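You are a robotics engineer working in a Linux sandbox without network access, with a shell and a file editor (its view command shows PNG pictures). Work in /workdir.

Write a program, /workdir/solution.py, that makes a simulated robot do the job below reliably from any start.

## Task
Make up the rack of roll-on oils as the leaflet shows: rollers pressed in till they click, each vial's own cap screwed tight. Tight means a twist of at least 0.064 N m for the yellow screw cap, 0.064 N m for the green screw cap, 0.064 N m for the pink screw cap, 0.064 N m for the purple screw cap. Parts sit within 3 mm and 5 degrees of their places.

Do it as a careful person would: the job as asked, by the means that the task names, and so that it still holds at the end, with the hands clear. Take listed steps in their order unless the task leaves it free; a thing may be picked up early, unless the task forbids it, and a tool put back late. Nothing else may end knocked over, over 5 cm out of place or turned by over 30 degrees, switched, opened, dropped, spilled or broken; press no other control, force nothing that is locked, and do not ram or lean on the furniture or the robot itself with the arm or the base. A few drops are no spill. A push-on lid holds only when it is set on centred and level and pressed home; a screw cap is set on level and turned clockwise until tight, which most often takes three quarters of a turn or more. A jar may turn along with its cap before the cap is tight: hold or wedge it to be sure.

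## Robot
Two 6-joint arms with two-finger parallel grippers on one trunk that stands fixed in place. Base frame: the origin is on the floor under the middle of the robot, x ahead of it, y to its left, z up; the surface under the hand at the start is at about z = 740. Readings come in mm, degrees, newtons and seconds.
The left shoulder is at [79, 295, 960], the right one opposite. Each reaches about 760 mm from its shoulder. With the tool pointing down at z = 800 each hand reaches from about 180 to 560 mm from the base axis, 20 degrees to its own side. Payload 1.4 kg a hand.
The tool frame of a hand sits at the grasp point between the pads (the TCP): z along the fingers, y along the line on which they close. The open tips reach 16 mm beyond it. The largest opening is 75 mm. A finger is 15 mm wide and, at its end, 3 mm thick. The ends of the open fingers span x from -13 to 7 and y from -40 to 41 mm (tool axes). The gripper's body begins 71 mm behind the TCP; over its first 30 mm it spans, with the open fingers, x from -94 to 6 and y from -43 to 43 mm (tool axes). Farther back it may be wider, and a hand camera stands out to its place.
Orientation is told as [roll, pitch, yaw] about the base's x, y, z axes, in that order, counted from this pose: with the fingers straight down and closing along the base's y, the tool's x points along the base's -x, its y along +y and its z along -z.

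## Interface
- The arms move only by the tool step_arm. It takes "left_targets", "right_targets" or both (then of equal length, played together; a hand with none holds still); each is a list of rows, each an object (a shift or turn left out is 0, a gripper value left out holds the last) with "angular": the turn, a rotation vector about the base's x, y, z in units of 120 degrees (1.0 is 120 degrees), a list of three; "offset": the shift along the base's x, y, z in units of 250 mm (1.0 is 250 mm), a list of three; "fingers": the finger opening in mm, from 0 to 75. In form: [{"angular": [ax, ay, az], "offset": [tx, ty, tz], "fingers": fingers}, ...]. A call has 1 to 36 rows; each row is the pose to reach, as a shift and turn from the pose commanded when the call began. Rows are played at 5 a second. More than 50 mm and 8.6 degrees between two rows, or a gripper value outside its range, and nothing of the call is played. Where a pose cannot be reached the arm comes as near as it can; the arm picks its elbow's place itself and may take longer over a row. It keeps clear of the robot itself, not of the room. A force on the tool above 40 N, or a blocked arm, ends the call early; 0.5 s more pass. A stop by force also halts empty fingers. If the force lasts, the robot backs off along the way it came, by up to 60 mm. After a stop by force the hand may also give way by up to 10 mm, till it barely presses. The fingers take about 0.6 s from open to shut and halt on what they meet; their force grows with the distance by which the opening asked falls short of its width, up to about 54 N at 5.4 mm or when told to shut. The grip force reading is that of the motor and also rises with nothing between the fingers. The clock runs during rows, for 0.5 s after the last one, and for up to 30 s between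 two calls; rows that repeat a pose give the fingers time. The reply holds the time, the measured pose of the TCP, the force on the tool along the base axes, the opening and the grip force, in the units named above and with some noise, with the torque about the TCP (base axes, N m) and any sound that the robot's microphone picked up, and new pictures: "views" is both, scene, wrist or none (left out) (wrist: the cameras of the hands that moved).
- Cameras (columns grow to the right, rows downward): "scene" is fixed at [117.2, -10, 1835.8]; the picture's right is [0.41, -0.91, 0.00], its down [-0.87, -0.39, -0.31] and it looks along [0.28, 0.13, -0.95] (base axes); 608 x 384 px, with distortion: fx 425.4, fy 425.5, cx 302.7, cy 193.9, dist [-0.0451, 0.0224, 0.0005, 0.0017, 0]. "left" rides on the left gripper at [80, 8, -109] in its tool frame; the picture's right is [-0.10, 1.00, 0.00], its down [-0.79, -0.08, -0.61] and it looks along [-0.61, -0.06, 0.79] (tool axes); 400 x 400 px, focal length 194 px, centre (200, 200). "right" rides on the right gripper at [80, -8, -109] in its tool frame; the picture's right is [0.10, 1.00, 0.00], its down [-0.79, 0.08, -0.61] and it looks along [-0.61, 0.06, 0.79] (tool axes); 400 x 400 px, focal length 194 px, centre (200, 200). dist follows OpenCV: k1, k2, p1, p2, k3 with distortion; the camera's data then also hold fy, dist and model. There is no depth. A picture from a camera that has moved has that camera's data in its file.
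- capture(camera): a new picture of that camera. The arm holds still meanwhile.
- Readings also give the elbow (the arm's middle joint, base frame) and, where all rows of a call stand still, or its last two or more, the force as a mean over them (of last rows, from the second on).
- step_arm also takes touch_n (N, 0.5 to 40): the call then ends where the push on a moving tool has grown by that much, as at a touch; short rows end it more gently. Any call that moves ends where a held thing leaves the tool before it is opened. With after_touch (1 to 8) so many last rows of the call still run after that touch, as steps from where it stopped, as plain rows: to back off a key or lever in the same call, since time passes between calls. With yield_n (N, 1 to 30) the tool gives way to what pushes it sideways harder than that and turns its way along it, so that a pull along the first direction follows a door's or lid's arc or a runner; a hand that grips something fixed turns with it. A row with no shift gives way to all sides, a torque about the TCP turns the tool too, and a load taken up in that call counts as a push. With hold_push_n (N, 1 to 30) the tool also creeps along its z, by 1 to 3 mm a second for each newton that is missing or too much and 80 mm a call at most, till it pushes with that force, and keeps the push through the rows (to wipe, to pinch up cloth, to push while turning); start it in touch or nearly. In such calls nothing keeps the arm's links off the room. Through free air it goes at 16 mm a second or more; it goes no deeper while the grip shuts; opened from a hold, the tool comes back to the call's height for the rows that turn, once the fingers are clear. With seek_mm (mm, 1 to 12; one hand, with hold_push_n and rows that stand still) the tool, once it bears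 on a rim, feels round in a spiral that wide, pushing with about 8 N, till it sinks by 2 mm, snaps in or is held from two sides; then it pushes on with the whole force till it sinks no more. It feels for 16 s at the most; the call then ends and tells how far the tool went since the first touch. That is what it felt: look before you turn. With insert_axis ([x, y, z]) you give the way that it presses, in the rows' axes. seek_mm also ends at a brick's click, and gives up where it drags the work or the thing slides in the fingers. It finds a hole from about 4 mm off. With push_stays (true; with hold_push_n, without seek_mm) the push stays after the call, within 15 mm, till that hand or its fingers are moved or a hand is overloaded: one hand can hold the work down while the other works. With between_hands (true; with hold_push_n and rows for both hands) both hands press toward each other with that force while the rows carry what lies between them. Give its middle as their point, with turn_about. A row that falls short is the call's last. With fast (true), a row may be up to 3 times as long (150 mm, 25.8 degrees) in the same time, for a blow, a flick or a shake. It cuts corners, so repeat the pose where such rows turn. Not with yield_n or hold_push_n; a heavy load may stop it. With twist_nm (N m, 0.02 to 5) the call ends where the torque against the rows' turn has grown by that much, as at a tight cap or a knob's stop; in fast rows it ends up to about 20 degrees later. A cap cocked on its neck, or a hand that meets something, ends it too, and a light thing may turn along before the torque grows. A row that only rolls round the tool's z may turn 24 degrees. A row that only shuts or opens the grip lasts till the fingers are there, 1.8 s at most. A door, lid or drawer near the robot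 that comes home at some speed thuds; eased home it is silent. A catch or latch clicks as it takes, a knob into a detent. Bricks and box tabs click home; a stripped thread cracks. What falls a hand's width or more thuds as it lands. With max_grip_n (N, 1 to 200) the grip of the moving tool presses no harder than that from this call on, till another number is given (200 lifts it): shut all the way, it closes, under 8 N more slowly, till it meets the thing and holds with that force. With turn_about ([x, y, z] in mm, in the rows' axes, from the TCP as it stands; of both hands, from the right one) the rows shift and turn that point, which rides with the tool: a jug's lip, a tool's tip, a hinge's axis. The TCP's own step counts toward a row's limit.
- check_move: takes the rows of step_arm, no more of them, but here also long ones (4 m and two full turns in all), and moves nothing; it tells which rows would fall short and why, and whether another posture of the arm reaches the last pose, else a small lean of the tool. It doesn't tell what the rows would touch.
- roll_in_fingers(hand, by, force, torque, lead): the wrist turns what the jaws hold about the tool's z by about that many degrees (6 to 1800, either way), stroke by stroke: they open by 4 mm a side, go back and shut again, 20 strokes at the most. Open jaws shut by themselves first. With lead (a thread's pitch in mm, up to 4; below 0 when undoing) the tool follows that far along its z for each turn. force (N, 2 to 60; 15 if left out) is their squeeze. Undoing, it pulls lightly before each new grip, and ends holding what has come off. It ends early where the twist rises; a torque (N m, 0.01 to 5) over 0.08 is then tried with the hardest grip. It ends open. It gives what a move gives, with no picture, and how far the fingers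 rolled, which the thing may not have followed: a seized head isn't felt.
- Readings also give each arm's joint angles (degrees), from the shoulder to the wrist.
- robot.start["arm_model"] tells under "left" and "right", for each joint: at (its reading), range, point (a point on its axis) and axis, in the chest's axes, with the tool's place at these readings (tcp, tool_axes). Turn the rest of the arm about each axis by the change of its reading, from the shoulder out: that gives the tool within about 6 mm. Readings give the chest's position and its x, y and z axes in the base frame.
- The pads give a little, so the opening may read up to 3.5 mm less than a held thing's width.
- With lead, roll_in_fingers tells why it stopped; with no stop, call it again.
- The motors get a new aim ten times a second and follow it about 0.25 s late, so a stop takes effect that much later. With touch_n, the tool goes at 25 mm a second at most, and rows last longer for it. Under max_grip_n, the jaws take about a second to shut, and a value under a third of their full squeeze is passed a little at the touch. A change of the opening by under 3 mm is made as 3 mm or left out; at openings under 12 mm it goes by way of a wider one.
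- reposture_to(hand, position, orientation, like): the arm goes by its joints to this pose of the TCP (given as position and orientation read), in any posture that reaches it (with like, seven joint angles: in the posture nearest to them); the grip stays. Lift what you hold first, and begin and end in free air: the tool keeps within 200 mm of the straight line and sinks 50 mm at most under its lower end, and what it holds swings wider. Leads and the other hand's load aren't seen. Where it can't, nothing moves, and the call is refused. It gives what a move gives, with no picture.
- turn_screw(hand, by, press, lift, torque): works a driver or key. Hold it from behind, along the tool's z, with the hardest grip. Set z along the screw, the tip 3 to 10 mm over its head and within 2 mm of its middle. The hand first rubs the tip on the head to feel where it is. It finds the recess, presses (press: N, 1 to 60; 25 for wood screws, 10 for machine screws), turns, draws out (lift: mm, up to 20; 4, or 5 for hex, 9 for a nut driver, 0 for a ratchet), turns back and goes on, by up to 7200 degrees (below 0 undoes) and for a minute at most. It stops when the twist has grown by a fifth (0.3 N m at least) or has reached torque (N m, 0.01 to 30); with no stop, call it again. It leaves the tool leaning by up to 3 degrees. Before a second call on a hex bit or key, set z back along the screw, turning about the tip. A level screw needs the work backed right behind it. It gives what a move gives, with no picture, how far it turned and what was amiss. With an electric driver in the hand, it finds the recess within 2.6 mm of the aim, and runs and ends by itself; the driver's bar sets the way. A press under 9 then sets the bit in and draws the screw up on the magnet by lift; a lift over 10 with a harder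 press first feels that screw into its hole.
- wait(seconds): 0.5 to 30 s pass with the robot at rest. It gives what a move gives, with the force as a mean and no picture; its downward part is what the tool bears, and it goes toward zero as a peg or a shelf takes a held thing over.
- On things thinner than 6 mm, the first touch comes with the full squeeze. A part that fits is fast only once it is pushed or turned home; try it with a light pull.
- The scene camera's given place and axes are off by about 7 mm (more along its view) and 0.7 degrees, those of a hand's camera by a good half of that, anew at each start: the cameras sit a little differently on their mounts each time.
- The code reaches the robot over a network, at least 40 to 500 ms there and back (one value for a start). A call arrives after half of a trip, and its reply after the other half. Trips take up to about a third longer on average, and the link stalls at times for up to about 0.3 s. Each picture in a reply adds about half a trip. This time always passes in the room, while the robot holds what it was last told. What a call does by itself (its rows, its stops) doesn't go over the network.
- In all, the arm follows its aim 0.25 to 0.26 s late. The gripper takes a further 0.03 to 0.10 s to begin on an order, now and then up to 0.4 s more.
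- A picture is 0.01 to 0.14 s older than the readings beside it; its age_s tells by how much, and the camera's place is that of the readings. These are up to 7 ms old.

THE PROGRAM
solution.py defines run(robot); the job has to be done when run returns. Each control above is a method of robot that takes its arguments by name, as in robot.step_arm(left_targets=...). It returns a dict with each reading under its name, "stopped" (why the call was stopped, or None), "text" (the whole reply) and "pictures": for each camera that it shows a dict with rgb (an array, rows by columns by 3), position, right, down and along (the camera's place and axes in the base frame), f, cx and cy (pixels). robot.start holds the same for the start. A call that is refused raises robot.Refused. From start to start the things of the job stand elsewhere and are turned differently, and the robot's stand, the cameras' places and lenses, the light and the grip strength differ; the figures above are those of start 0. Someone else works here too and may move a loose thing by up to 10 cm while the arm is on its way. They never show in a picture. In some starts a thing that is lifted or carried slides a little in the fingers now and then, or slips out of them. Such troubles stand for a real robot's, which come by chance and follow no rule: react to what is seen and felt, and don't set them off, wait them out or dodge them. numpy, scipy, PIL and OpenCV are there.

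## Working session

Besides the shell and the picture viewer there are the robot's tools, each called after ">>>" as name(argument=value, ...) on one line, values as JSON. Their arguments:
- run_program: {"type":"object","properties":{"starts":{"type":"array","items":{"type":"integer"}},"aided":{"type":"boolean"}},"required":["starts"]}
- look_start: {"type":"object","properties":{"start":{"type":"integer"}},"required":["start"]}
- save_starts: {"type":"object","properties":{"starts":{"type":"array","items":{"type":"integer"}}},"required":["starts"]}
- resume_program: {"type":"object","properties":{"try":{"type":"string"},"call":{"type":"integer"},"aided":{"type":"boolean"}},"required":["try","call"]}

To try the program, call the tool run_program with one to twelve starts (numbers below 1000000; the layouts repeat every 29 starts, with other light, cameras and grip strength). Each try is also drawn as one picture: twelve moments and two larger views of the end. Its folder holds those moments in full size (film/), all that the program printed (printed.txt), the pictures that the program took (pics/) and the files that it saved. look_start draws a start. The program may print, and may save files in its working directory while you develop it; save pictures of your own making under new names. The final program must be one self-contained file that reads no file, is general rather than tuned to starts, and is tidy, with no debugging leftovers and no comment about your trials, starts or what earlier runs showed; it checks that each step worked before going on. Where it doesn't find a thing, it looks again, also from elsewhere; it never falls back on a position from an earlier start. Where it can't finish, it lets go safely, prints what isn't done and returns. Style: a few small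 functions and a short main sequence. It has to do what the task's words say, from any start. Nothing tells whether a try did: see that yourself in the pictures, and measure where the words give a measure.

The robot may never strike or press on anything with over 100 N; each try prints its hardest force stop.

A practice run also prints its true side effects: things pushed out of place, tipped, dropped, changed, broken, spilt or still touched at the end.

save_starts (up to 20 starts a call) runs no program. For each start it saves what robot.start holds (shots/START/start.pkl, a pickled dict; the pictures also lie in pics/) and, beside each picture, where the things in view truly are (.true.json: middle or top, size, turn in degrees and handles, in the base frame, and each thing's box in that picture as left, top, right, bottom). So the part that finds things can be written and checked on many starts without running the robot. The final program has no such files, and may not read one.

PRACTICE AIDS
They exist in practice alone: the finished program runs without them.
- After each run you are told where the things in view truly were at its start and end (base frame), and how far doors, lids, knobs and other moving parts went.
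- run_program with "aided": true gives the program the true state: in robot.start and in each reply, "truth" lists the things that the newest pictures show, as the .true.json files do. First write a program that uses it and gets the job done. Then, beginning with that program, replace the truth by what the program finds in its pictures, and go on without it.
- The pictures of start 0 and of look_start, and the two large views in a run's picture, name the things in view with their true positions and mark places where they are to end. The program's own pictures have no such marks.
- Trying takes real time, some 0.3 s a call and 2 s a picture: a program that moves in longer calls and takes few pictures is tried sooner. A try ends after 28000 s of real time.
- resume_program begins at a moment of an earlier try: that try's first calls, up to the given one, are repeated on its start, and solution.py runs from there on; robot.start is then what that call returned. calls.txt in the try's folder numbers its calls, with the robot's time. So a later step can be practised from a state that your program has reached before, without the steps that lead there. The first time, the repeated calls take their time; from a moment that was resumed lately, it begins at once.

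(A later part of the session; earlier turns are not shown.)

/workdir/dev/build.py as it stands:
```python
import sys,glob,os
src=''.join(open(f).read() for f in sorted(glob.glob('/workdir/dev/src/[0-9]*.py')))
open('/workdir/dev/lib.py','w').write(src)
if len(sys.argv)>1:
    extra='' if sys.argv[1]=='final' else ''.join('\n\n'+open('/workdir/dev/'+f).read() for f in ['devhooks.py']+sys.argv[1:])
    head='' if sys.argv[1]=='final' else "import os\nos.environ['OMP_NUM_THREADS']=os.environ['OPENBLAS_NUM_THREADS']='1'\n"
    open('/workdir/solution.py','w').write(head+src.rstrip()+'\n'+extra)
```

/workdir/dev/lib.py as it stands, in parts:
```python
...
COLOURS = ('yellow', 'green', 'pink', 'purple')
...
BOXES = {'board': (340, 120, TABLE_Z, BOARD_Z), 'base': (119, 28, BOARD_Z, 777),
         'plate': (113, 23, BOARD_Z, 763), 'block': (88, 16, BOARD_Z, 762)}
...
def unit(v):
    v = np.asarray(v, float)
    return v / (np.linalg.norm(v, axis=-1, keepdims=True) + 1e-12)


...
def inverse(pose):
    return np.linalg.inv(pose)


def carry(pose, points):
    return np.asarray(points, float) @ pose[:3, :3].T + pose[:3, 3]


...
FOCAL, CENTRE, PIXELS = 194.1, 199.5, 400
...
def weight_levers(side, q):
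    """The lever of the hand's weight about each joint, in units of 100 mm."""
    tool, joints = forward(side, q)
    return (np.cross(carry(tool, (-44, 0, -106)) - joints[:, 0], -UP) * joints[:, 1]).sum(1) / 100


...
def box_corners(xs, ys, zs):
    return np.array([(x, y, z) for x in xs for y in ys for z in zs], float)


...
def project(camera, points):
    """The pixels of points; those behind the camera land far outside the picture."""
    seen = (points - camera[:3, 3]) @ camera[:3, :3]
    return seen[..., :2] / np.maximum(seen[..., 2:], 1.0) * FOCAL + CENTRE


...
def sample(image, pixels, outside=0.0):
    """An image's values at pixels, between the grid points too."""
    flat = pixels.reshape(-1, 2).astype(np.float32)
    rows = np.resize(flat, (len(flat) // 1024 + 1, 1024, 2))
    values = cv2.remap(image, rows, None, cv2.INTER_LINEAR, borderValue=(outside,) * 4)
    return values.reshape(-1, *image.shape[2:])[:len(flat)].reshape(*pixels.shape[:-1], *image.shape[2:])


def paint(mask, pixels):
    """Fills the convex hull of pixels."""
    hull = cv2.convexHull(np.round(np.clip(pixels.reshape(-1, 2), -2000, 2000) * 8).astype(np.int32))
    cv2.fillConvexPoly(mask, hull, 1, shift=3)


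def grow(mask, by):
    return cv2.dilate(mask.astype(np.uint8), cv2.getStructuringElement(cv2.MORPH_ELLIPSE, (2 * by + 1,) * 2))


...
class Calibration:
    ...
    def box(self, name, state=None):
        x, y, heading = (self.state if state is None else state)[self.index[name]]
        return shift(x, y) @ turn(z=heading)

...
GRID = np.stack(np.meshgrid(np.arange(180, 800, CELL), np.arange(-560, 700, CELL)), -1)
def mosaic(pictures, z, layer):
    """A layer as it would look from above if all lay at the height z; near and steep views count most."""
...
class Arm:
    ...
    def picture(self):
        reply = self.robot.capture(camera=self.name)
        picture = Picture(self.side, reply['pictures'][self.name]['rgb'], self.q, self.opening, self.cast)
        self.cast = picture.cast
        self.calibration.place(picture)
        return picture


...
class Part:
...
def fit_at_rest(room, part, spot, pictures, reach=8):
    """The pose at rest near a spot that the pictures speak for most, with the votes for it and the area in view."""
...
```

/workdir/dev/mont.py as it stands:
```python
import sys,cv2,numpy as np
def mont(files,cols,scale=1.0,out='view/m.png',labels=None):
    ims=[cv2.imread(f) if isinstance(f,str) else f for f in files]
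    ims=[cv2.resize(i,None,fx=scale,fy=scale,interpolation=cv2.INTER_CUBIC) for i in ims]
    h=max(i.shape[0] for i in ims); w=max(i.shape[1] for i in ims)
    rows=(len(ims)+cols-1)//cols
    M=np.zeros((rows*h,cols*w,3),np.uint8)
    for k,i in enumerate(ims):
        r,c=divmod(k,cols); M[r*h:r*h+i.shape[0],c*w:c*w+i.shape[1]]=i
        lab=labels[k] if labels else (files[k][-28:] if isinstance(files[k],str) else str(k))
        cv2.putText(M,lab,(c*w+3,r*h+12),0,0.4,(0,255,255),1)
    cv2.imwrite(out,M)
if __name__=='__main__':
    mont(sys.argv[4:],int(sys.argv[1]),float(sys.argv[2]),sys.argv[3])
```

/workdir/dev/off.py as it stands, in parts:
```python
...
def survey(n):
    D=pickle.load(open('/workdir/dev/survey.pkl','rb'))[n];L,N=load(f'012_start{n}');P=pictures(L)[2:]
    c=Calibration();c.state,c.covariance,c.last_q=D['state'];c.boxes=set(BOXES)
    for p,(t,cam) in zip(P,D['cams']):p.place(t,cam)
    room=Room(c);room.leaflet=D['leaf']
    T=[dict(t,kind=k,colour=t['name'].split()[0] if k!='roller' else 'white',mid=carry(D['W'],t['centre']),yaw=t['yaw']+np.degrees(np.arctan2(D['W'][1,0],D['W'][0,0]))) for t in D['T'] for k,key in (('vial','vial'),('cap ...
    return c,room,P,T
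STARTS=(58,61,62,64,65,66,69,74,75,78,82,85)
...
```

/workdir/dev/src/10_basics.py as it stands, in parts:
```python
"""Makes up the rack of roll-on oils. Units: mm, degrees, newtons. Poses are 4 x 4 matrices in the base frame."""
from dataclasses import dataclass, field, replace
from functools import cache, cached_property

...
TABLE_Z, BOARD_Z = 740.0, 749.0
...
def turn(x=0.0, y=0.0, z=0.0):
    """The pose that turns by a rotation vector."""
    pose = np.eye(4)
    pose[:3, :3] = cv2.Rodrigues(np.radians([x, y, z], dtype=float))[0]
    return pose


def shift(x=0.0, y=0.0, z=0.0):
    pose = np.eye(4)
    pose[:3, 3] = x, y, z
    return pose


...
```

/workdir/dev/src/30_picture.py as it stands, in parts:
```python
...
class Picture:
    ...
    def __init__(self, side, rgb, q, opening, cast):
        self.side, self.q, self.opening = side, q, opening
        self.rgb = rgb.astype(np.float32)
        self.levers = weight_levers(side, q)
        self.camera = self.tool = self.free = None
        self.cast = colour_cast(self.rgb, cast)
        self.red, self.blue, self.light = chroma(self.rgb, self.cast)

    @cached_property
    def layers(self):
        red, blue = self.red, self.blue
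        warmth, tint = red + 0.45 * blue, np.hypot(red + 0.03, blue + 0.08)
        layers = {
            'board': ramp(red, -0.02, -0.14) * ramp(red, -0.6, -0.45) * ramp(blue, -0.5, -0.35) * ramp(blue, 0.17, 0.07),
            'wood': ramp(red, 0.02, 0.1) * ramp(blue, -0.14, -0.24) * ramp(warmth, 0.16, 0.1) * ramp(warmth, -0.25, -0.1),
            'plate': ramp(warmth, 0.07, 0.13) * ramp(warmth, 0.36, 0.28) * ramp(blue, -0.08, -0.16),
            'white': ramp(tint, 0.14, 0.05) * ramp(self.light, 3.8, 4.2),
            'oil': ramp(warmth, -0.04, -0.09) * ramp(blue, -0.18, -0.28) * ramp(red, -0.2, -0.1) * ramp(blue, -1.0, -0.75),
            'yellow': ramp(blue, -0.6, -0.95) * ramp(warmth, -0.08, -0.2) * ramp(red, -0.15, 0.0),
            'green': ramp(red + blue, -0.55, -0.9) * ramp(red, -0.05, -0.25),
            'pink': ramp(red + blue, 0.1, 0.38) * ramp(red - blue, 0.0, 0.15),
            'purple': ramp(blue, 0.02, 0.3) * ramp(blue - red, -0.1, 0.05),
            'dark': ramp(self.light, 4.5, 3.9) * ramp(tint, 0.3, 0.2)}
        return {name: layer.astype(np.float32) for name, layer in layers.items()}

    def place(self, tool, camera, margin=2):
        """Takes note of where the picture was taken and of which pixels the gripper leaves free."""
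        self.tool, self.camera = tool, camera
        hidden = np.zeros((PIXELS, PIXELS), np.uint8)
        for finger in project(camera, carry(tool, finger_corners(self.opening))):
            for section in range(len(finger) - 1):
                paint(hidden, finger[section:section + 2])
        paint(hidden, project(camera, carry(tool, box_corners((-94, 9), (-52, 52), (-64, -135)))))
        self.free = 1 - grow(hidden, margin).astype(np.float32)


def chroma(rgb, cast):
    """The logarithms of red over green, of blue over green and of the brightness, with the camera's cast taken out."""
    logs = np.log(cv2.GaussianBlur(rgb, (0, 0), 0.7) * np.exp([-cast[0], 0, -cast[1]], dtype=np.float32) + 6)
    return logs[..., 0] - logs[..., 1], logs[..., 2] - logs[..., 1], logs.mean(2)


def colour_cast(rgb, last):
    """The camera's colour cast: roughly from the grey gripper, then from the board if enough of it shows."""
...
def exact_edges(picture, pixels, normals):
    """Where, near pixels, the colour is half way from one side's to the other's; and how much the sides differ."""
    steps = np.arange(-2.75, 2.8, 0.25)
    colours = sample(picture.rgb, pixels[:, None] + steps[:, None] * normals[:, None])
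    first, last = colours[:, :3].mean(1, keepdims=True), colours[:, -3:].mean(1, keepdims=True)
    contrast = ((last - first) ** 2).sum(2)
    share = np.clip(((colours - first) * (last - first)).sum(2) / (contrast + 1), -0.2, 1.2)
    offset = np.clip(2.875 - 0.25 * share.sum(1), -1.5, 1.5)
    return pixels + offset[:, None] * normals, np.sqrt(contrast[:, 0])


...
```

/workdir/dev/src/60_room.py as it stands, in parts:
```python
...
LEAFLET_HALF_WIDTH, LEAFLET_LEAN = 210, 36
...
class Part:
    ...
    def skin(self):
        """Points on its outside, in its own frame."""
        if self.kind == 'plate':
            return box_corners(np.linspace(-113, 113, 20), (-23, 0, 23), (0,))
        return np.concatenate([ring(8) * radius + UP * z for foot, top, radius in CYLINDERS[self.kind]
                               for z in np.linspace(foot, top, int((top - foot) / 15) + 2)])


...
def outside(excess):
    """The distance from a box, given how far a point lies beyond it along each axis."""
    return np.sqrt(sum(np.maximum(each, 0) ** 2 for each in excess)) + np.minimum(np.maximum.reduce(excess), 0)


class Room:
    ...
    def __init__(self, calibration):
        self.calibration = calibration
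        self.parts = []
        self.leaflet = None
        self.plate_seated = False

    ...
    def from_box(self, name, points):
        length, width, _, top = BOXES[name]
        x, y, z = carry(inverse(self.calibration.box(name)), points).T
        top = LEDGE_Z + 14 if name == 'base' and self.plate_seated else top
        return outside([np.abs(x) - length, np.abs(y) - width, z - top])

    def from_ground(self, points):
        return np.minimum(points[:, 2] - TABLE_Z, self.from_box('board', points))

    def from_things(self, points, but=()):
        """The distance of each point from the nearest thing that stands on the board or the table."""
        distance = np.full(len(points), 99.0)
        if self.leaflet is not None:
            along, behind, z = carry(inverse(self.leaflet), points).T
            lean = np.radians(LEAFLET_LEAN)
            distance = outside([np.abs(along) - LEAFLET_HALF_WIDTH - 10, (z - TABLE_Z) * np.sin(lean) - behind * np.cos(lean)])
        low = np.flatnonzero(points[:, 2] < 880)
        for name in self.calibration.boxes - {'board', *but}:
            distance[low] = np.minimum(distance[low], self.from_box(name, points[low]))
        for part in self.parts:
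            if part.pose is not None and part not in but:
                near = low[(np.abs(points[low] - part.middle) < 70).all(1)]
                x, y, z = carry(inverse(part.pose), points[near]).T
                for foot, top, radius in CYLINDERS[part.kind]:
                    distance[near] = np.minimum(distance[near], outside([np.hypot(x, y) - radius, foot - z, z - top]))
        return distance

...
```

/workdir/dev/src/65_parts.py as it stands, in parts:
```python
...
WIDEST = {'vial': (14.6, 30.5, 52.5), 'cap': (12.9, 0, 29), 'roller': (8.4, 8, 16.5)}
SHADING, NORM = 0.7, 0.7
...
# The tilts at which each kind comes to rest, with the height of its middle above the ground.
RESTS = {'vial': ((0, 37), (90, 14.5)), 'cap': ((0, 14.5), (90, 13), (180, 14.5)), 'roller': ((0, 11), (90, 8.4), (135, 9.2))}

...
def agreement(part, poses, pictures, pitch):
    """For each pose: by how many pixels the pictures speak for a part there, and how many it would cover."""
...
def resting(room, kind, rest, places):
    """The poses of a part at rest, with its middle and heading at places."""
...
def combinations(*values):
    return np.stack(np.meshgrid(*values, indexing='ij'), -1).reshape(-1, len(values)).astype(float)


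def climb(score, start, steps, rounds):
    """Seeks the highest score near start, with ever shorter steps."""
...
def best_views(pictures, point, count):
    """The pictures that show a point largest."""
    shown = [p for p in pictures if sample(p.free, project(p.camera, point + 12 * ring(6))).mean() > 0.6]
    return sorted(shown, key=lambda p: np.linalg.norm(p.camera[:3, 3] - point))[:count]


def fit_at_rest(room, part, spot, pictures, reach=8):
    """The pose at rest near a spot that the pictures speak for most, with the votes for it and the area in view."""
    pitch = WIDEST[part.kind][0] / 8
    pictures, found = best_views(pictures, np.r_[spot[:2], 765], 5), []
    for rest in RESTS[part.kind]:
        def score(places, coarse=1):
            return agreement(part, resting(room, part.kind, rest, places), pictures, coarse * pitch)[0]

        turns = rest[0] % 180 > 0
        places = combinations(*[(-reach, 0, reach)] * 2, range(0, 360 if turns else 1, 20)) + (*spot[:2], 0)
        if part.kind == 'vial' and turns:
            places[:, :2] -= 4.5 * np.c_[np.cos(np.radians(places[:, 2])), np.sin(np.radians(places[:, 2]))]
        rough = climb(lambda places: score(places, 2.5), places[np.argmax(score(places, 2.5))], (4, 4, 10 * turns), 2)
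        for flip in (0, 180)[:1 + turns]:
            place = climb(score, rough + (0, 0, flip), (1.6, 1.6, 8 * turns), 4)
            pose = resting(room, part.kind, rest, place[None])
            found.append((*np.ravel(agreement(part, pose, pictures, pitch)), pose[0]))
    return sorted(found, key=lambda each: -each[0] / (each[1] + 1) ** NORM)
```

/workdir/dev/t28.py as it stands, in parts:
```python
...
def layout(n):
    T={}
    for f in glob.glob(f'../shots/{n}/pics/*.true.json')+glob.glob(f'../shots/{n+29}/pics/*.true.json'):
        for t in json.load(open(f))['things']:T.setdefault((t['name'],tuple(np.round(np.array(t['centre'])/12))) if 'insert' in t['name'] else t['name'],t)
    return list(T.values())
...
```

```bash
cd /workdir/dev; cat t28.py; echo ------; cat exp9c.py; echo -----; cat t26.py; echo ----; cat t22.py; ls ../runs | tail -30; ls ../shots | wc -l
```

```text
from off import *
import json,glob
def layout(n):
    T={}
    for f in glob.glob(f'../shots/{n}/pics/*.true.json')+glob.glob(f'../shots/{n+29}/pics/*.true.json'):
        for t in json.load(open(f))['things']:T.setdefault((t['name'],tuple(np.round(np.array(t['centre'])/12))) if 'insert' in t['name'] else t['name'],t)
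    return list(T.values())
def world(n,flip):
    T=layout(n);c=Calibration();room=Room(c);g=lambda k:[t for t in T if k in t['name']]
    for name in BOXES:
        if g(name) and name!='block' or name=='block' and g('roller block'):t=g(name)[0];c.set_box(name,(*t['centre'][:2],t['yaw']))
    if 'board' not in c.boxes: t=g('plate')[0] if n!=24 else g('base')[0];c.set_box('board',(555 if n==24 else 505,30 if n==24 else 80,-90))
    if 'block' not in c.boxes:x,y,h=c.state[c.index['board']];c.set_box('block',(x+55,y-228,h))
    if g('leaflet'):t=g('leaflet')[0];room.leaflet=shift(*t['centre'][:2])@turn(z=t['yaw'])@shift(y=-96)
    else: room.leaflet=c.box('board')@shift(y=180)
    for t in T:
        for k,key in (('vial','vial'),('cap','cap'),('roller','roller insert')):
            if key in t['name']:
                tilt=t['tilt'] if 20<t['tilt']<80 or t['tilt']>100 else 90*(t['tilt']>45)
                room.parts.append(Part(k,t['name'].split()[0],shift(*t['centre'])@shift(z=.3)@turn(z=t['yaw']+90+180*flip)@turn(y=tilt)@shift(z=-LENGTH[k]/2)))
    return c,room
def chain(room,part,goal,but,flipcheck):
    s=f'{part.name}{part.middle[:2].round().astype(int).tolist()}T{round(np.degrees(np.arccos(part.pose[2,2])))}:';first=None
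    for k in range(5):
        try: side,g,pl,cost=next_move(room,part,goal,but)
        except Trouble: part.pose=goal;return s+' FAIL',99
        first=first or cost-4*0;s+=f' {HAND[side][0]}{g.lean}{"e"*(g.cost==4)}';part.pose=pl
        if pl is goal:break
    return s+f' ({first:.0f})',first-4*(k+1)+(k>1)*5
if __name__=='__main__':
  for n in eval(sys.argv[1]):
    t0=time.time();out=[]
    for flip in (0,1):
        c,room=world(n,flip);B=c.box('base');sl=lambda col,z:B@shift(SLOT_X[col],0,z)
        def do(p,goal,but):
            if flip and p.pose[2,2]>.99:p.pose=goal;return
            s,bad=chain(room,p,goal,but,flip)
            if bad>7 or p.kind=='plate' and bad>3:out.append(s)
        do(Part('plate','plate',c.box('plate')@shift(z=749)),B@shift(z=LEDGE_Z),('base',));c.boxes.discard('plate');room.plate_seated=True
        V={p.colour:p for p in room.parts if p.kind=='vial'};R=dict(zip(COLOURS,[p for p in room.parts if p.kind=='roller']));C={p.colour:p for p in room.parts if p.kind=='cap'}
        for col in V:do(V[col],sl(col,755),('base',))
        for col in R:do(R[col],sl(col,823),(V[col],))
        for col in C:do(C[col],sl(col,822),(V[col],R.get(col)))
    print(n,round(time.time()-t0),'|'.join(out),flush=True)
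------
@spied
def run(robot):
    b=restore(robot,'/workdir/runs/019_start28/cp_stroke.pkl');c=b.calibration
    cap=find(b,'cap','yellow')[0];arm=b.arms[1];v=carry(b.W,(440.2,119.3,818.5))
    for force,grip in ((0,0),(8,30),(22,40),(28,50),(34,200)):
        at=lambda h:shift(*v)@shift(0,0,19)@tool_pose((0,0,0),h,0)@shift(1,0,11-PAD_END)
        tool=at(50);arm.ease(tool if force else shift(z=25)@tool,4)
        if force: arm.grip(0,grip,6);press(b,arm,tool,[force],carry(inverse(tool),v),'p',8)
        else: tool=shift(z=25)@tool
        R=[]
        for k in range(8):
            tool=stroke(b,arm,tool,v,-13.3,force,0,4);e=turn_between(tool,arm.tool)[2];T=arm.reply['left_wrist_torque'][2];s=said(arm);snap(b,arm,'turn',False);y=yaws(b,'yellow')
            R.append(((y[1][1]-y[0][1])%360,y[1][1],e,T,arm.force[2]))
            if s: print(s)
        R=np.array(R);print(force,'rel',R[:,0],'cap',R[:,1],'\n   lag',R[:,2],'T',R[:,3],'mean',R[2:,2:].mean(0).round(3),y)
        show(b,'end',arm,tool)
        press(b,arm,tool,[0],carry(inverse(tool),v),'p',8);arm.grip(40,rows=3);arm.slide(shift(z=25)@tool);stroke(b,arm,shift(z=25)@tool,v,106,0,0,7,0);snap(b,arm,'open',False);y=yaws(b,'yellow');print('     ',y,(y[1][1]-y[0][1])%360);v[:2]=carry(b.W,y[1][0])[:2]
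    checkpoint(robot,f'stroke',b)
-----
from off import *
E={};t0=time.time();R=[]
for n in STARTS:
    c,room,P,T=survey(n)
    for t in [t for t in T if t["kind"] in sys.argv[1:]]:
        part=Part(t['kind'],t['colour']);F=fit_at_rest(room,part,t['mid']+np.random.randn(3)*3,P);v,a,part.pose=F[0];ax=part.pose[:3,2];tilt=np.degrees(np.arccos(ax[2]));h=np.degrees(np.arctan2(ax[1],ax[0]))
        S=[x/(y+1)**NORM*a**(NORM-1) for x,y,_ in F];oth=[s for s,f in zip(S,F) if f[2][:3,2]@ax<.9][0]
        d=part.middle-t['mid'];E.setdefault((t['kind'],t['tilt']>20),[]).append(np.r_[d,v/a,S[0]-oth,(h-t['yaw'])%180-90 if t['tilt']>20 else 0])
        if abs(tilt-t['tilt'])>6 or np.abs(d).max()>2.5 or S[0]-oth<.04 or v/a<.35: print(n,t['name'],t['centre'],t['tilt'],'->',round(tilt),d.round(1),'q',round(v/a,2),'a',round(a),'margin',round(S[0]-oth,2))
for k,e in E.items(): e=np.array(e);print(k,len(e),'med',np.median(e,0),'mad',1.5*np.median(abs(e-np.median(e,0)),0))
print(time.time()-t0)
----
from off import *
import glob
out={}
for run in sorted(glob.glob('../runs/012_start*')):
    L,N=load(run[8:]);P=pictures(L)[2:];T=truth(L);c=Calibration();t0=time.time()
    for k in (6,13): c.learn(P[k],['tool'],(14,8,4,2))
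    c.find_board(P)
    for p in P:c.place(p,8)
    near=(np.abs(carry(inverse(c.box('board')),np.dstack([GRID,GRID[...,0]]))[...,:2])<(350,140)).all(-1)
    sc=[]
    for name in ('base','plate','block'):
        pl,s=search_box(name,P,near);c.set_box(name,pl);sc.append(s)
    for p in P:c.learn(p,[*c.boxes,'tool'],(8,4,2))
    for p in P:c.place(p)
    leaf=search_leaflet(P)
    tb=[t for t in T if 'board' in t['name']][0];B=c.box('board');W=B@inverse(shift(*tb['centre'][:2])@turn(z=tb['yaw']))
    s=run[-2:]+f' L{int(run[-2:])%29}'
    for name,k in zip(('base','plate','block'),sc):
        t=[t for t in T if name in t['name']];E=inverse(W)@c.box(name)
        s+=f' | {name} {k:.2f} '+(str(np.r_[E[:2,3]-t[0]['centre'][:2],(np.degrees(np.arctan2(E[1,0],E[0,0]))-t[0]['yaw']+90*(name!="base")+180*(name=="base"))%(180 if name!='base' else 360)-(90 if name!='base' else 180)].round(1)) if t else 'none')
    t=[t for t in T if 'leaflet' in t['name']]
    E=inverse(W)@leaf;print(s,'| leaf',E[:2,3].round(),round(np.degrees(np.arctan2(E[1,0],E[0,0]))),t and (t[0]['centre'][:2],t[0]['yaw']),round(time.time()-t0))
    out[int(run[-2:])]=dict(state=(c.state,c.covariance,c.last_q),W=W,T=T,leaf=leaf,cams=[(p.tool,p.camera) for p in P])
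pickle.dump(out,open('survey.pkl','wb'))
005_start2
005_start29
006_start2
007_start0
008_start0
009_start0
010_start28
011_start0
011_start28
011_start7
012_start58
012_start61
012_start62
012_start64
012_start65
012_start66
012_start69
012_start74
012_start75
012_start78
012_start82
012_start85
013_start28
014_start28
015_start28
016_start28
017_start28
018_start28
019_start28
020_start28
40
```

View /workdir/start0/pics/000_scene.png

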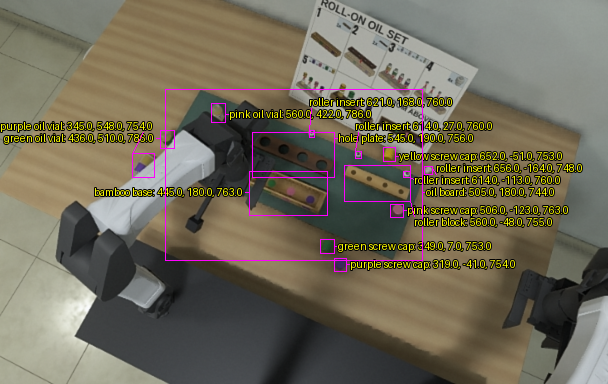

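```bash
cd /workdir/dev; python3 build.py; cat > t29.py <<'E'
from t28 import *
for n in range(29):
    T=layout(n);s=f'{n}:'
    for key,ab in (('board','Bd'),('base','B'),('plate','P'),('roller block','K'),('leaflet','L')):
        t=[t for t in T if key in t['name']]
        s+=f" {ab}{t[0]['centre'][0]:.0f},{t[0]['centre'][1]:.0f},{t[0]['yaw']:.0f}" if t else f' {ab}?'
    for key,ab in (('vial','V'),('insert','R'),('cap','C')):
        s+=f' |{ab} '+' '.join(f"{t['centre'][0]:.0f},{t['centre'][1]:.0f}"+('' if t['tilt']<3 else f"T{t['tilt']:.0f}") for t in T if key in t['name'])
    print(s)
E
python3 t29.py
```

```text
0: Bd505,180,-90 B445,180,-90 P545,190,-90 K560,-48,-90 L? |V 449,343 436,510 560,422 345,548T91 |R 614,27 621,168 614,-113 656,-164T90 |C 652,-51T90 349,7T89 506,-123 319,-41
1: Bd505,30,-90 B445,30,-90 P569,37,91 K560,-198,-90 L? |V 409,338 429,266 498,257 457,184 |R 566,177 646,35 509,-146 503,-282 |C 657,-264T89 348,-157T89 353,164T89 373,-331T90
2: Bd505,80,-90 B445,80,-90 P545,90,-90 K560,-148,-90 L? |V 457,285 397,307 619,328 390,359 |R 612,43 648,-70 479,-119 640,-146T90 |C 460,-177 659,-231T90 506,-231 302,-128
3: Bd505,180,-90 B441,169,100 P545,190,-90 K? L? |V 342,391T91 456,518 604,452 339,287T91 |R 668,-8T90 602,203 488,-128 634,-97 |C 652,-159T89 490,5 413,0 380,-205
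4: Bd505,180,-90 B452,197,103 P584,273,-86 K560,-48,-90 L? |V 339,457T90 436,378 532,548 419,515 |R 514,10T135 606,-18 651,-47T90 461,-43 |C 521,-192T89 465,-111 505,-64 333,-23
5: Bd505,-20,-90 B445,-20,-90 P545,-10,-90 K560,-248,-90 L? |V 479,193 400,194 554,255 340,-32T91 |R 644,-145 610,-114 591,-313 516,-199 |C 465,-288 386,-196 442,-195 444,-342
6: Bd505,-20,-90 B395,86,104 P545,-10,-90 K560,-248,-90 L? |V 510,157 476,245 562,219 427,362T90 |R 599,-128 602,81 475,-262 400,-201 |C 502,-329 552,-389T89 651,-292T89 288,-303
7: Bd559,81,-91 B499,82,-91 P599,90,-91 K? L? |V 452,378 451,311 678,384 446,255 |R 664,11 692,125T90 545,-92 487,-69 |C 530,-148 668,-207 539,-239 452,-208
8: Bd518,68,-92 B458,70,-92 P558,77,-92 K565,-161,-92 L? |V 352,270T91 478,398 623,337 450,322 |R 529,-88T90 610,42 397,-89 470,-203 |C 496,-253 500,-139 498,-82 319,-165
9: Bd505,80,-90 B445,80,-90 P545,90,-90 K? L? |V 525,260 450,298 520,363 412,418 |R 614,44 637,175 511,-106 521,-176T90 |C 653,-215T89 447,-104 514,-236 301,-138
10: Bd505,180,-90 B445,180,-90 P586,289,65 K? L? |V 449,490 446,341 596,449 388,384 |R 634,-11 650,48 552,-157 521,-17 |C 623,-75 409,-6 466,-194T89 350,-64
11: Bd505,130,-90 B445,130,-90 P545,140,-90 K560,-98,-90 L? |V 334,246T91 446,462 677,344T91 387,297 |R 609,55 534,-88 555,-201 507,-224T90 |C 479,-88 490,-45 613,-119 408,-86
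12: Bd505,80,-90 B445,80,-90 P545,90,-90 K? L? |V 462,395 423,335 616,318 340,274T91 |R 615,77 546,-48 487,-236 505,-159 |C 654,-217T90 659,-148T89 494,-70 403,-258
13: Bd505,80,-90 B445,80,-90 P545,90,-90 K560,-148,-90 L? |V 462,261 448,396 578,352 347,128T90 |R 674,56T90 600,96 622,-193 453,-76 |C 511,-100 387,-46 461,-248 432,-148
14: Bd505,80,-90 B445,80,-90 P545,90,-90 K560,-148,-90 L? |V 453,236 465,365 607,394 403,387 |R 643,208 619,-3 597,-248 542,-244 |C 496,-294T89 486,-219 467,-171 251,-117
15: Bd505,80,-90 B445,80,-90 P545,90,-90 K560,-148,-90 L? |V 487,247 410,336 546,342 338,184T91 |R 647,73 636,34 526,-50 599,-259 |C 656,-209T90 474,-219 476,-99 408,-286T90
16: Bd505,30,-90 B445,30,-90 P609,123,99 K560,-198,-90 L? |V 452,343 524,200 549,322 526,108 |R 601,-164T90 595,-23 514,-162 517,-263 |C 622,-212 354,-127T90 390,-90 458,-293
17: Bd555,80,-90 B479,62,-82 P595,90,-90 K? L? |V 437,234 387,333T91 576,379 526,459T91 |R 697,121T135 582,-52 516,-194 580,-115 |C 553,-241 524,-129 475,-100 320,-171
18: Bd505,130,-90 B445,130,-90 P545,140,-90 K? L? |V 398,405 473,289 595,376 455,463 |R 593,19 597,-81 324,-11T90 528,-13 |C 654,-205T89 496,-77 451,-22 412,-157
19: Bd505,80,-90 B434,128,-82 P589,114,79 K560,-148,-90 L? |V 325,329T90 446,416 510,415 467,312 |R 541,-46 618,-97 613,-180 507,-134 |C 501,-252 490,-95 640,-275T90 353,-301
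20: Bd504,86,-91 B444,87,-91 P584,156,93 K? L? |V 438,366 340,261T91 560,410 341,403T91 |R 632,-17T4 556,-74 339,-58T90 594,-219T90 |C 645,-262T89 510,-224 357,-32T89 430,-300
21: Bd505,30,-90 B445,30,-90 P545,40,-90 K? L? |V 472,332 409,294 586,283 394,217 |R 611,-19 621,-108 506,-121 478,-302 |C 466,-247 517,-285 354,-125T89 395,-295
22: Bd505,180,-90 B445,180,-90 P545,190,-90 K560,-48,-90 L? |V 477,361 413,333 613,453 394,401 |R 611,187 648,107 597,-52 591,-126 |C 498,-59 503,-154 388,-5 327,-54
23: Bd505,80,-90 B445,80,-90 P545,90,-90 K560,-148,-90 L? |V 398,278 336,346T90 509,396 453,267 |R 604,-128 594,9 542,-305T90 503,-84 |C 401,-80 651,-205T89 486,-249 359,-170T89
24: Bd? B495,30,-90 P631,18,-104 K? L? |V 502,343 522,194 716,268T55 438,265 |R 647,-144 645,-186 525,-273 556,-343T90 |C 560,-189 661,-241 564,-253 395,-226
25: Bd555,30,-90 B495,30,-90 P595,40,-90 K610,-198,-90 L? |V 439,332 495,258 575,222 451,201 |R 643,93 669,-92 548,-11 657,-193 |C 565,-265 527,-175 475,-150 487,-267
26: Bd? B445,80,-90 P592,125,82 K? L? |V 454,383 514,185 612,363 504,235 |R 535,-45 598,-40 519,143 487,-219 |C 494,-136 522,73 425,-100 425,-214
27: Bd? B495,30,-90 P595,40,-90 K? L? |V 515,280 465,265 597,351 460,188 |R 698,-39 655,51 424,-120T90 507,-350T90 |C 538,-167 475,-132 661,-308 444,-263
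28: Bd505,30,-90 B445,30,-90 P545,40,-90 K560,-198,-90 L? |V 525,210 411,339 600,328 420,206 |R 618,-87 646,-4 388,-128 622,-235 |C 606,-308 499,-285 451,-155 307,-231
```

```bash
cd /workdir/dev; cat > t30.py <<'E'
from off import *
ims=[]
for n in (82,78,65):
    c,room,P,T=survey(n)
    w=mosaic(P,757,'white');col=np.dstack([mosaic(P,757,k) for k in ('purple','green','pink')])+mosaic(P,757,'yellow')[...,None]*[0,1,1]
    col2=np.dstack([mosaic(P,790,k) for k in ('purple','green','pink')])+mosaic(P,790,'yellow')[...,None]*[0,1,1]
    pts=np.dstack([GRID,np.full(GRID.shape[:2],750)]);tot=0;ws=1e-3
    for p in P:
        px=project(p.camera,pts);wt=sample(p.free,px)*unit(p.camera[:3,3]-pts)[...,2]**8;tot=tot+wt[...,None]*sample(p.rgb,px);ws=ws+wt
    row=[(tot/ws[...,None])[...,::-1],np.dstack([w]*3)*255,col*255,col2*255]
    ims.append(np.hstack([np.rot90(r.clip(0,255).astype('u1'))[:,::-1] for r in row]))
cv2.imwrite('../view/a.png',np.vstack(ims))
E
python3 t30.py
```

```text
(no output)
```

View /workdir/view/a.png

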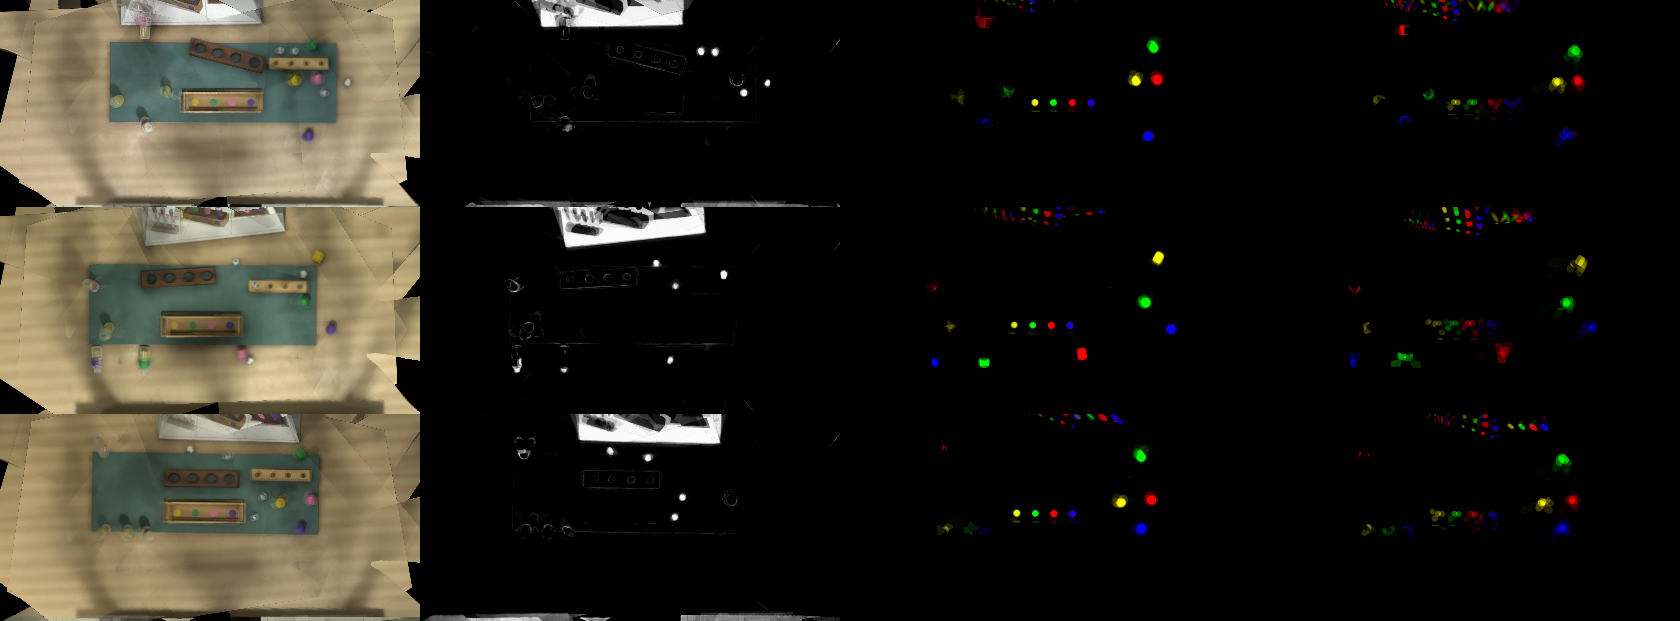

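```bash
cd /workdir/dev; cat > t31.py <<'E'
from off import *
import copy
def without(picture, outlines):
    hidden = np.zeros((PIXELS, PIXELS), np.uint8)
    for points in outlines:
        paint(hidden, project(picture.camera, points))
    p = copy.copy(picture); p.layers = picture.layers
    p.free = picture.free * (1 - grow(hidden, 1))
    return p
def peaks(heat, count):
    spots=[]
    for _ in range(count):
        cell=np.unravel_index(np.argmax(heat),heat.shape)
        if heat[cell]<0.03: break
        spots.append((GRID[cell],heat[cell])); heat[np.linalg.norm(GRID-GRID[cell],axis=-1)<30]=0
    return spots
for n in STARTS:
    c,room,P,T=survey(n)
    l,w,f,t=BOXES['base'];base=carry(c.box('base'),box_corners((-l,l),(-w,w),(f,t)))
    Q=[without(p,[base]) for p in P]
    G=np.dstack([GRID,GRID[...,0]]);loc=carry(inverse(room.leaflet),G);allowed=(GRID[...,0]>215)&((loc[...,1]<15)|(np.abs(loc[...,0])>230))
    for col in COLOURS:
        heat=np.max([cv2.GaussianBlur(mosaic(Q,z,col),(0,0),3) for z in (760,790)],0)*allowed
        s=f'{n} {col[:2]}'
        for spot,h in peaks(heat,3):
            near=[t['kind'][0] for t in T if t['colour']==col and np.linalg.norm(t['mid'][:2]-spot)<25]
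            s+=f" | {''.join(near) or '-'} {h:.2f}"
            for kind in ('vial','cap'):
                v,a,pose=fit_at_rest(room,Part(kind,col),spot,Q)[0];s+=f' {kind[0]}{v/(a+1):.2f}'
        print(s,flush=True)
E
time python3 t31.py
```

```text
58 ye | c 0.79 v0.05 c1.28 | - 0.29 v0.03 c1.28 | - 0.23 v0.03 c0.96
58 gr | c 0.79 v0.22 c1.24 | v 0.25 v0.60 c-0.48 | - 0.19 v0.21 c1.06
58 pi | c 0.78 v-0.01 c1.41 | - 0.19 v-0.01 c1.40 | - 0.11 v-0.29 c-1.00
58 pu | c 0.71 v-0.13 c1.15 | v 0.70 v0.75 c0.72 | - 0.14 v-0.19 c1.08
61 ye | c 0.79 v-0.03 c1.32 | v 0.66 v0.83 c0.42 | - 0.25 v-0.04 c1.32
61 gr | c 0.81 v-0.01 c1.44 | - 0.19 v-0.04 c1.44 | - 0.15 v0.62 c1.40
61 pi | c 0.79 v0.04 c1.46 | - 0.15 v0.10 c1.44 | - 0.13 v-0.26 c-0.49
61 pu | c 0.71 v-0.13 c0.95 | - 0.26 v-0.13 c0.95 | v 0.14 v0.47 c-0.73
62 ye | c 0.74 v-0.07 c1.06 | v 0.37 v0.47 c-0.27 | - 0.19 v0.05 c1.08
62 gr | c 0.81 v0.08 c1.50 | - 0.24 v0.14 c1.49 | v 0.19 v0.45 c-0.52
62 pi | c 0.80 v0.04 c1.47 | - 0.16 v0.08 c1.47 | - 0.15 v0.01 c1.46
62 pu | c 0.72 v-0.22 c1.02 | v 0.23 v0.45 c-0.35 | - 0.17 v-0.22 c1.02
64 ye | c 0.73 v0.09 c1.24 | v 0.17 v0.64 c-0.52 | - 0.13 v0.09 c1.24
64 gr | c 0.77 v-0.02 c1.11 | - 0.19 v-0.05 c1.11 | v 0.15 v0.63 c-0.52
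64 pi | c 0.83 v-0.05 c1.53 | - 0.46 v-0.09 c1.51 | v 0.26 v0.53 c-0.28
64 pu | c 0.62 v-0.27 c0.86 | v 0.53 v0.53 c0.06 | - 0.35 v-0.27 c0.86
65 ye | c 0.74 v-0.02 c1.21 | v 0.18 v0.62 c-0.57 | - 0.15 v-0.01 c1.21
65 gr | c 0.80 v0.15 c1.48 | - 0.33 v0.18 c1.43 | - 0.22 v0.15 c1.48
65 pi | c 0.78 v-0.07 c1.42 | - 0.16 v-0.07 c1.42 | - 0.13 v-0.20 c-0.55
65 pu | c 0.80 v0.06 c1.48 | v 0.13 v0.36 c-0.55 | - 0.13 v0.03 c1.47
66 ye | c 0.74 v0.01 c1.23 | v 0.15 v0.39 c-0.77 | - 0.10 v0.03 c1.25
66 gr | c 0.82 v-0.07 c1.46 | - 0.21 v-0.07 c1.46 | v 0.16 v0.45 c-0.53
66 pi | c 0.79 v0.15 c1.40 | v 0.22 v0.49 c-0.59 | - 0.16 v0.22 c1.40
66 pu | c 0.66 v-0.21 c0.91 | - 0.25 v-0.21 c0.91 | - 0.16 v-0.21 c0.91
69 ye | c 0.75 v0.13 c1.32 | v 0.67 v0.73 c0.63 | - 0.20 v0.27 c1.27
69 gr | c 0.81 v-0.03 c1.49 | v 0.19 v0.66 c-0.40 | - 0.15 v-0.07 c1.37
69 pi | c 0.79 v-0.07 c1.36 | v 0.50 v0.73 c0.15 | - 0.30 v-0.14 c1.37
69 pu | c 0.78 v-0.02 c1.34 | - 0.27 v-0.00 c1.22 | - 0.12 v0.04 c1.30
74 ye | c 0.75 v0.05 c1.29 | v 0.24 v0.64 c-0.53 | - 0.23 v0.05 c1.29
74 gr | c 0.77 v-0.03 c1.15 | v 0.24 v0.67 c-0.36 | - 0.19 v-0.04 c1.15
74 pi | c 0.76 v0.25 c1.23 | - 0.15 v0.25 c1.20 | - 0.15 v-0.21 c-0.65
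74 pu | c 0.79 v0.01 c1.39 | - 0.12 v0.02 c1.39 | - 0.10 v-0.22 c-0.49
75 ye | c 0.74 v0.10 c1.21 | - 0.18 v0.10 c1.21 | v 0.17 v0.43 c-0.54
75 gr | c 0.81 v-0.08 c1.46 | v 0.63 v0.65 c0.30 | - 0.22 v-0.08 c1.46
75 pi | c 0.78 v0.09 c1.41 | - 0.23 v0.15 c1.39 | - 0.12 v-0.30 c-1.00
75 pu | c 0.69 v-0.19 c0.85 | v 0.67 v0.75 c0.63 | - 0.24 v-0.24 c0.76
78 ye | c 0.79 v0.01 c1.18 | - 0.32 v-0.01 c1.14 | v 0.17 v0.46 c-0.67
78 gr | c 0.82 v0.01 c1.46 | v 0.69 v0.75 c0.60 | - 0.25 v0.75 c0.52
78 pi | c 0.80 v-0.15 c1.33 | - 0.17 v-0.15 c1.33 | v 0.17 v0.25 c-0.63
78 pu | c 0.71 v-0.19 c0.99 | v 0.51 v0.54 c-0.10 | - 0.13 v-0.21 c1.01
82 ye | c 0.74 v0.16 c1.16 | - 0.21 v0.17 c1.09 | v 0.14 v0.68 c-0.61
82 gr | c 0.79 v0.03 c1.33 | - 0.35 v0.03 c1.33 | v 0.22 v0.71 c-0.38
82 pi | c 0.80 v-0.09 c1.38 | v 0.49 v0.38 c-0.17 | v 0.35 v0.37 c-0.17
82 pu | c 0.71 v-0.12 c0.91 | v 0.21 v0.12 c-0.49 | - 0.19 v-0.14 c1.01
85 ye | c 0.74 v-0.03 c1.21 | v 0.17 v0.63 c-0.54 | - 0.15 v-0.03 c1.17
85 gr | c 0.81 v-0.00 c1.50 | - 0.20 v0.01 c1.50 | v 0.14 v0.47 c-0.74
85 pi | c 0.81 v-0.06 c1.46 | - 0.46 v-0.05 c1.43 | v 0.15 v0.42 c-0.69
85 pu | c 0.77 v-0.12 c1.36 | v 0.14 v0.68 c-0.62 | - 0.13 v-0.15 c1.30
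real	3m5.628s
user	3m4.401s
sys	0m0.934s
```

```bash
cd /workdir/dev; python3 - <<'E'
import re
s=open('src/30_picture.py').read()
s=s.replace('''        self.rgb = rgb.astype(np.float32)
        self.levers = weight_levers(side, q)
        self.camera = self.tool = self.free = None
        self.cast = colour_cast(self.rgb, cast)
        self.red, self.blue, self.light = chroma(self.rgb, self.cast)

    @cached_property
    def layers(self):
        red, blue = self.red, self.blue
''','''        self.rgb = rgb
        self.levers = weight_levers(side, q)
        self.camera = self.tool = self.free = None
        self.cast = colour_cast(rgb, cast)
        red, blue, self.light = chroma(rgb, self.cast)
''').replace('''        layers = {
''','''        self.layers = {
''').replace('''        return {name: layer.astype(np.float32) for name, layer in layers.items()}
''','')
s=s.replace('''        self.free = 1 - grow(hidden, margin).astype(np.float32)
''','''        self.free = 1 - grow(hidden, margin).astype(np.float32)

    def without(self, bodies):
        """The same picture, with the outlines of bodies hidden too."""
        hidden, same = np.zeros((PIXELS, PIXELS), np.uint8), copy(self)
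        for points in bodies:
            paint(hidden, project(self.camera, points))
        same.free = self.free * (1 - grow(hidden, 1))
        return same
''')
s=s.replace("cv2.GaussianBlur(rgb, (0, 0), 0.7)","cv2.GaussianBlur(rgb.astype(np.float32), (0, 0), 0.7)")
s=s.replace("colours = sample(picture.rgb, ","colours = sample(picture.rgb.astype(np.float32), ")
open('src/30_picture.py','w').write(s)
s=open('src/10_basics.py').read()
s=s.replace("from dataclasses import dataclass, field, replace\nfrom functools import cache, cached_property","from copy import copy\nfrom dataclasses import dataclass\nfrom functools import cache")
open('src/10_basics.py','w').write(s)

s=open('src/65_parts.py').read()
s=s[:s.index('def fit_at_rest')]
s=s.replace("RESTS = {","LEANING_VIAL = ((40, 37.7), (55, 33.1), (70, 26.3))\nRESTS = {")
s+='''def fit_at_rest(room, part, spot, pictures, reach=8):
    """The poses at rest near a spot, each with its quality; the one that the pictures speak for most comes first."""
    pitch = WIDEST[part.kind][0] / 8
    pictures, found = best_views(pictures, np.r_[spot[:2], 765], 5), []
    by_leaflet = part.kind == 'vial' and room.from_leaflet(np.r_[spot[:2], 790][None])[0] < 50
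    for rest in RESTS[part.kind] + LEANING_VIAL * by_leaflet:
        def score(places, coarse=1):
            return agreement(part, resting(room, part.kind, rest, places), pictures, coarse * pitch)[0]

        turns = rest[0] % 180 > 0
        places = combinations(*[(-reach, 0, reach)] * 2, range(0, 360 if turns else 1, 20)) + (*spot[:2], 0)
        if part.kind == 'vial' and turns:
            places[:, :2] -= 4.5 * np.c_[np.cos(np.radians(places[:, 2])), np.sin(np.radians(places[:, 2]))]
        rough = climb(lambda places: score(places, 2.5), places[np.argmax(score(places, 2.5))], (4, 4, 10 * turns), 2)
        for flip in (0, 180)[:1 + turns]:
            pose = resting(room, part.kind, rest, climb(score, rough + (0, 0, flip), (1.6, 1.6, 8 * turns), 4)[None])
            votes, area = np.ravel(agreement(part, pose, pictures, pitch))
            found.append((votes / (area + 1) ** NORM, votes / (area + 30), pose[0]))
    return [fit[1:] for fit in sorted(found, key=lambda fit: -fit[0])]


def apart(room, part, pictures):
    """The pictures without what could be taken for a part: the base, the leaflet and other parts of its colour."""
    length, width, foot, top = BOXES['base']
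    bodies = [carry(room.calibration.box('base'), box_corners((-length, length), (-width, width), (foot, top)))]
    if part.kind != 'vial':
        reach = LEAFLET_HALF_WIDTH + 5
        bodies.append(carry(room.leaflet @ shift(0, -3, TABLE_Z) @ turn(x=-LEAFLET_LEAN), box_corners((-reach, reach), (0,), (0, 120))))
    bodies += [carry(other.pose, other.skin()) for other in room.parts if other is not part and other.pose is not None
               and (other.colour == part.colour or (part.kind, other.kind) == ('roller', 'vial'))]
    return [picture.without(bodies) for picture in pictures]


def search_part(room, part, pictures):
    """A part's pose anywhere on the table, or None."""
    pictures = apart(room, part, pictures)
    heat = np.max([cv2.GaussianBlur(mosaic(pictures, z, part.colour), (0, 0), WIDEST[part.kind][0] / 4)
                   for z in ((758, 790) if part.kind == 'vial' else (758,))], 0)
    places = np.dstack([GRID, np.full(heat.shape, 770)]).reshape(-1, 3)
    heat *= (room.from_leaflet(places) > 0).reshape(heat.shape) & (GRID[..., 0] > 215)
    best = (FAIR[part.kind], None)
    for _ in range(3):
        spot = GRID[np.unravel_index(np.argmax(heat), heat.shape)]
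        heat[np.linalg.norm(GRID - spot, axis=-1) < 25] = 0
        best = max(best, fit_at_rest(room, part, spot, pictures)[0], key=lambda fit: fit[0])
        if best[0] > FAIR[part.kind] + 0.35:
            break
    return best[1]
'''
s=s.replace("DISC =","FAIR = {'vial': 0.05, 'cap': 0.45, 'roller': 0.3}\nDISC =")
open('src/65_parts.py','w').write(s)

s=open('src/60_room.py').read()
s=s.replace('''        return np.minimum(points[:, 2] - TABLE_Z, self.from_box('board', points))
''','''        return np.minimum.reduce([points[:, 2] - TABLE_Z, self.from_box('board', points), self.from_box('block', points)])

    def from_leaflet(self, points):
        along, behind, z = carry(inverse(self.leaflet), points).T
        lean = np.radians(LEAFLET_LEAN)
        return outside([np.abs(along) - LEAFLET_HALF_WIDTH - 10, (z - TABLE_Z) * np.sin(lean) - behind * np.cos(lean)])
''')
s=s.replace('''        distance = np.full(len(points), 99.0)
        if self.leaflet is not None:
            along, behind, z = carry(inverse(self.leaflet), points).T
            lean = np.radians(LEAFLET_LEAN)
            distance = outside([np.abs(along) - LEAFLET_HALF_WIDTH - 10, (z - TABLE_Z) * np.sin(lean) - behind * np.cos(lean)])
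''','''        distance = self.from_leaflet(points)
''')
s=s.replace("        self.leaflet = None\n","        self.leaflet = shift(x=760) @ turn(z=-90)\n")
open('src/60_room.py','w').write(s)
E
python3 build.py; cat > t32.py <<'E'
from off import *
out={}
for n in STARTS:
    c,room,P,T=survey(n);t0=time.time()
    room.parts=[Part('cap',k) for k in COLOURS]+[Part('vial',k) for k in COLOURS]+[Part('roller','white') for k in COLOURS]
    s=f'{n}'
    for part in room.parts:
        part.pose=search_part(room,part,P)
        if part.pose is None: s+=f' {part.name} MISSING';continue
        t=min([t for t in T if t['kind']==part.kind and t['colour']==part.colour],key=lambda t:np.linalg.norm(t['mid']-part.middle))
        tilt=np.degrees(np.arccos(part.pose[2,2]));d=part.middle-t['mid']
        if abs(tilt-t['tilt'])>6 or np.abs(d).max()>2.5:s+=f" | {part.name} {t['centre']} T{t['tilt']} -> {tilt:.0f} {d.round(1)}"
    print(s,round(time.time()-t0),P[0].layers['oil'].dtype,flush=True);out[n]=[(p.kind,p.colour,p.pose) for p in room.parts]
pickle.dump(out,open('found.pkl','wb'))
E
python3 t32.py
```

```text
Traceback (most recent call last):
  File "/workdir/dev/t32.py", line 8, in <module>
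    part.pose=search_part(room,part,P)
              ~~~~~~~~~~~^^^^^^^^^^^^^
  File "/workdir/dev/lib.py", line 925, in search_part
    best = max(best, fit_at_rest(room, part, spot, pictures)[0], key=lambda fit: fit[0])
                     ~~~~~~~~~~~^^^^^^^^^^^^^^^^^^^^^^^^^^^^
  File "/workdir/dev/lib.py", line 886, in fit_at_rest
    for rest in RESTS[part.kind] + LEANING_VIAL * by_leaflet:
                                   ~~~~~~~~~~~~~^~~~~~~~~~~~
TypeError: can't multiply sequence by non-int of type 'numpy.bool'
```

```bash
cd /workdir/dev; sed -i 's/RESTS\[part.kind\] + LEANING_VIAL \* by_leaflet/RESTS[part.kind] + (LEANING_VIAL if by_leaflet else ())/' src/65_parts.py; python3 build.py; python3 t32.py
```

```text
58 | roller [656.0, -164.0, 748.0] T90 -> 135 [  33.4 -395.2    1.2] | roller [656.0, -164.0, 748.0] T90 -> 135 [  59.6 -389.     1.2] | roller [656.0, -164.0, 748.0] T90 -> 135 [  92.4 -394.2    1.2] | roller [656.0, -164.0, 748.0] T90 -> 90 [ -68.2 -416.     0.4] 14 float32
61 | green vial [456.0, 518.0, 786.0] T0 -> 0 [-1.7  6.8 -9. ] pink vial MISSING | roller [634.0, -97.0, 751.0] T0 -> 90 [  46.7 -449.8   -2.6] | roller [634.0, -97.0, 751.0] T0 -> 90 [  79.5 -448.4   -2.6] | roller [634.0, -97.0, 751.0] T0 -> 135 [ 119.1 -458.4   -1.8] | roller [634.0, -97.0, 751.0] T0 -> 135 [ 147.3 -449.2   -1.8] 18 float32
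62 | roller [651.0, -47.0, 748.0] T90 -> 135 [  50.1 -509.4    1.2] | roller [651.0, -47.0, 748.0] T90 -> 135 [  82.3 -509.     1.2] | roller [651.0, -47.0, 748.0] T90 -> 135 [ 118.3 -508.8    1.2] | roller [651.0, -47.0, 748.0] T90 -> 135 [ 143.5 -497.4    1.2] 12 float32
64 | roller [602.0, 81.0, 760.0] T0 -> 90 [ 93.5 624.9 -11.6] | roller [602.0, 81.0, 760.0] T0 -> 90 [170.7 624.1 -11.6] | roller [602.0, 81.0, 760.0] T0 -> 90 [145.9 635.7 -11.6] | roller [602.0, 81.0, 760.0] T0 -> 135 [196.7 621.9 -10.8] 7 float32
65 18 float32
66 13 float32
69 purple vial MISSING 14 float32
74 | purple vial [526.0, 108.0, 786.0] T0 -> 70 [ 324.  -305.1  -19.7] 18 float32
75 pink vial MISSING 13 float32
78 | purple cap [430.0, -300.0, 754.0] T0 -> 0 [-2.9  0.2  0.5] | roller [339.0, -58.0, 748.0] T90 -> 90 [-2.7  0.8  0.4] | roller [632.0, -17.0, 752.0] T4 -> 90 [212.5 275.6  -3.6] 13 float32
82 12 float32
85 10 float32
```

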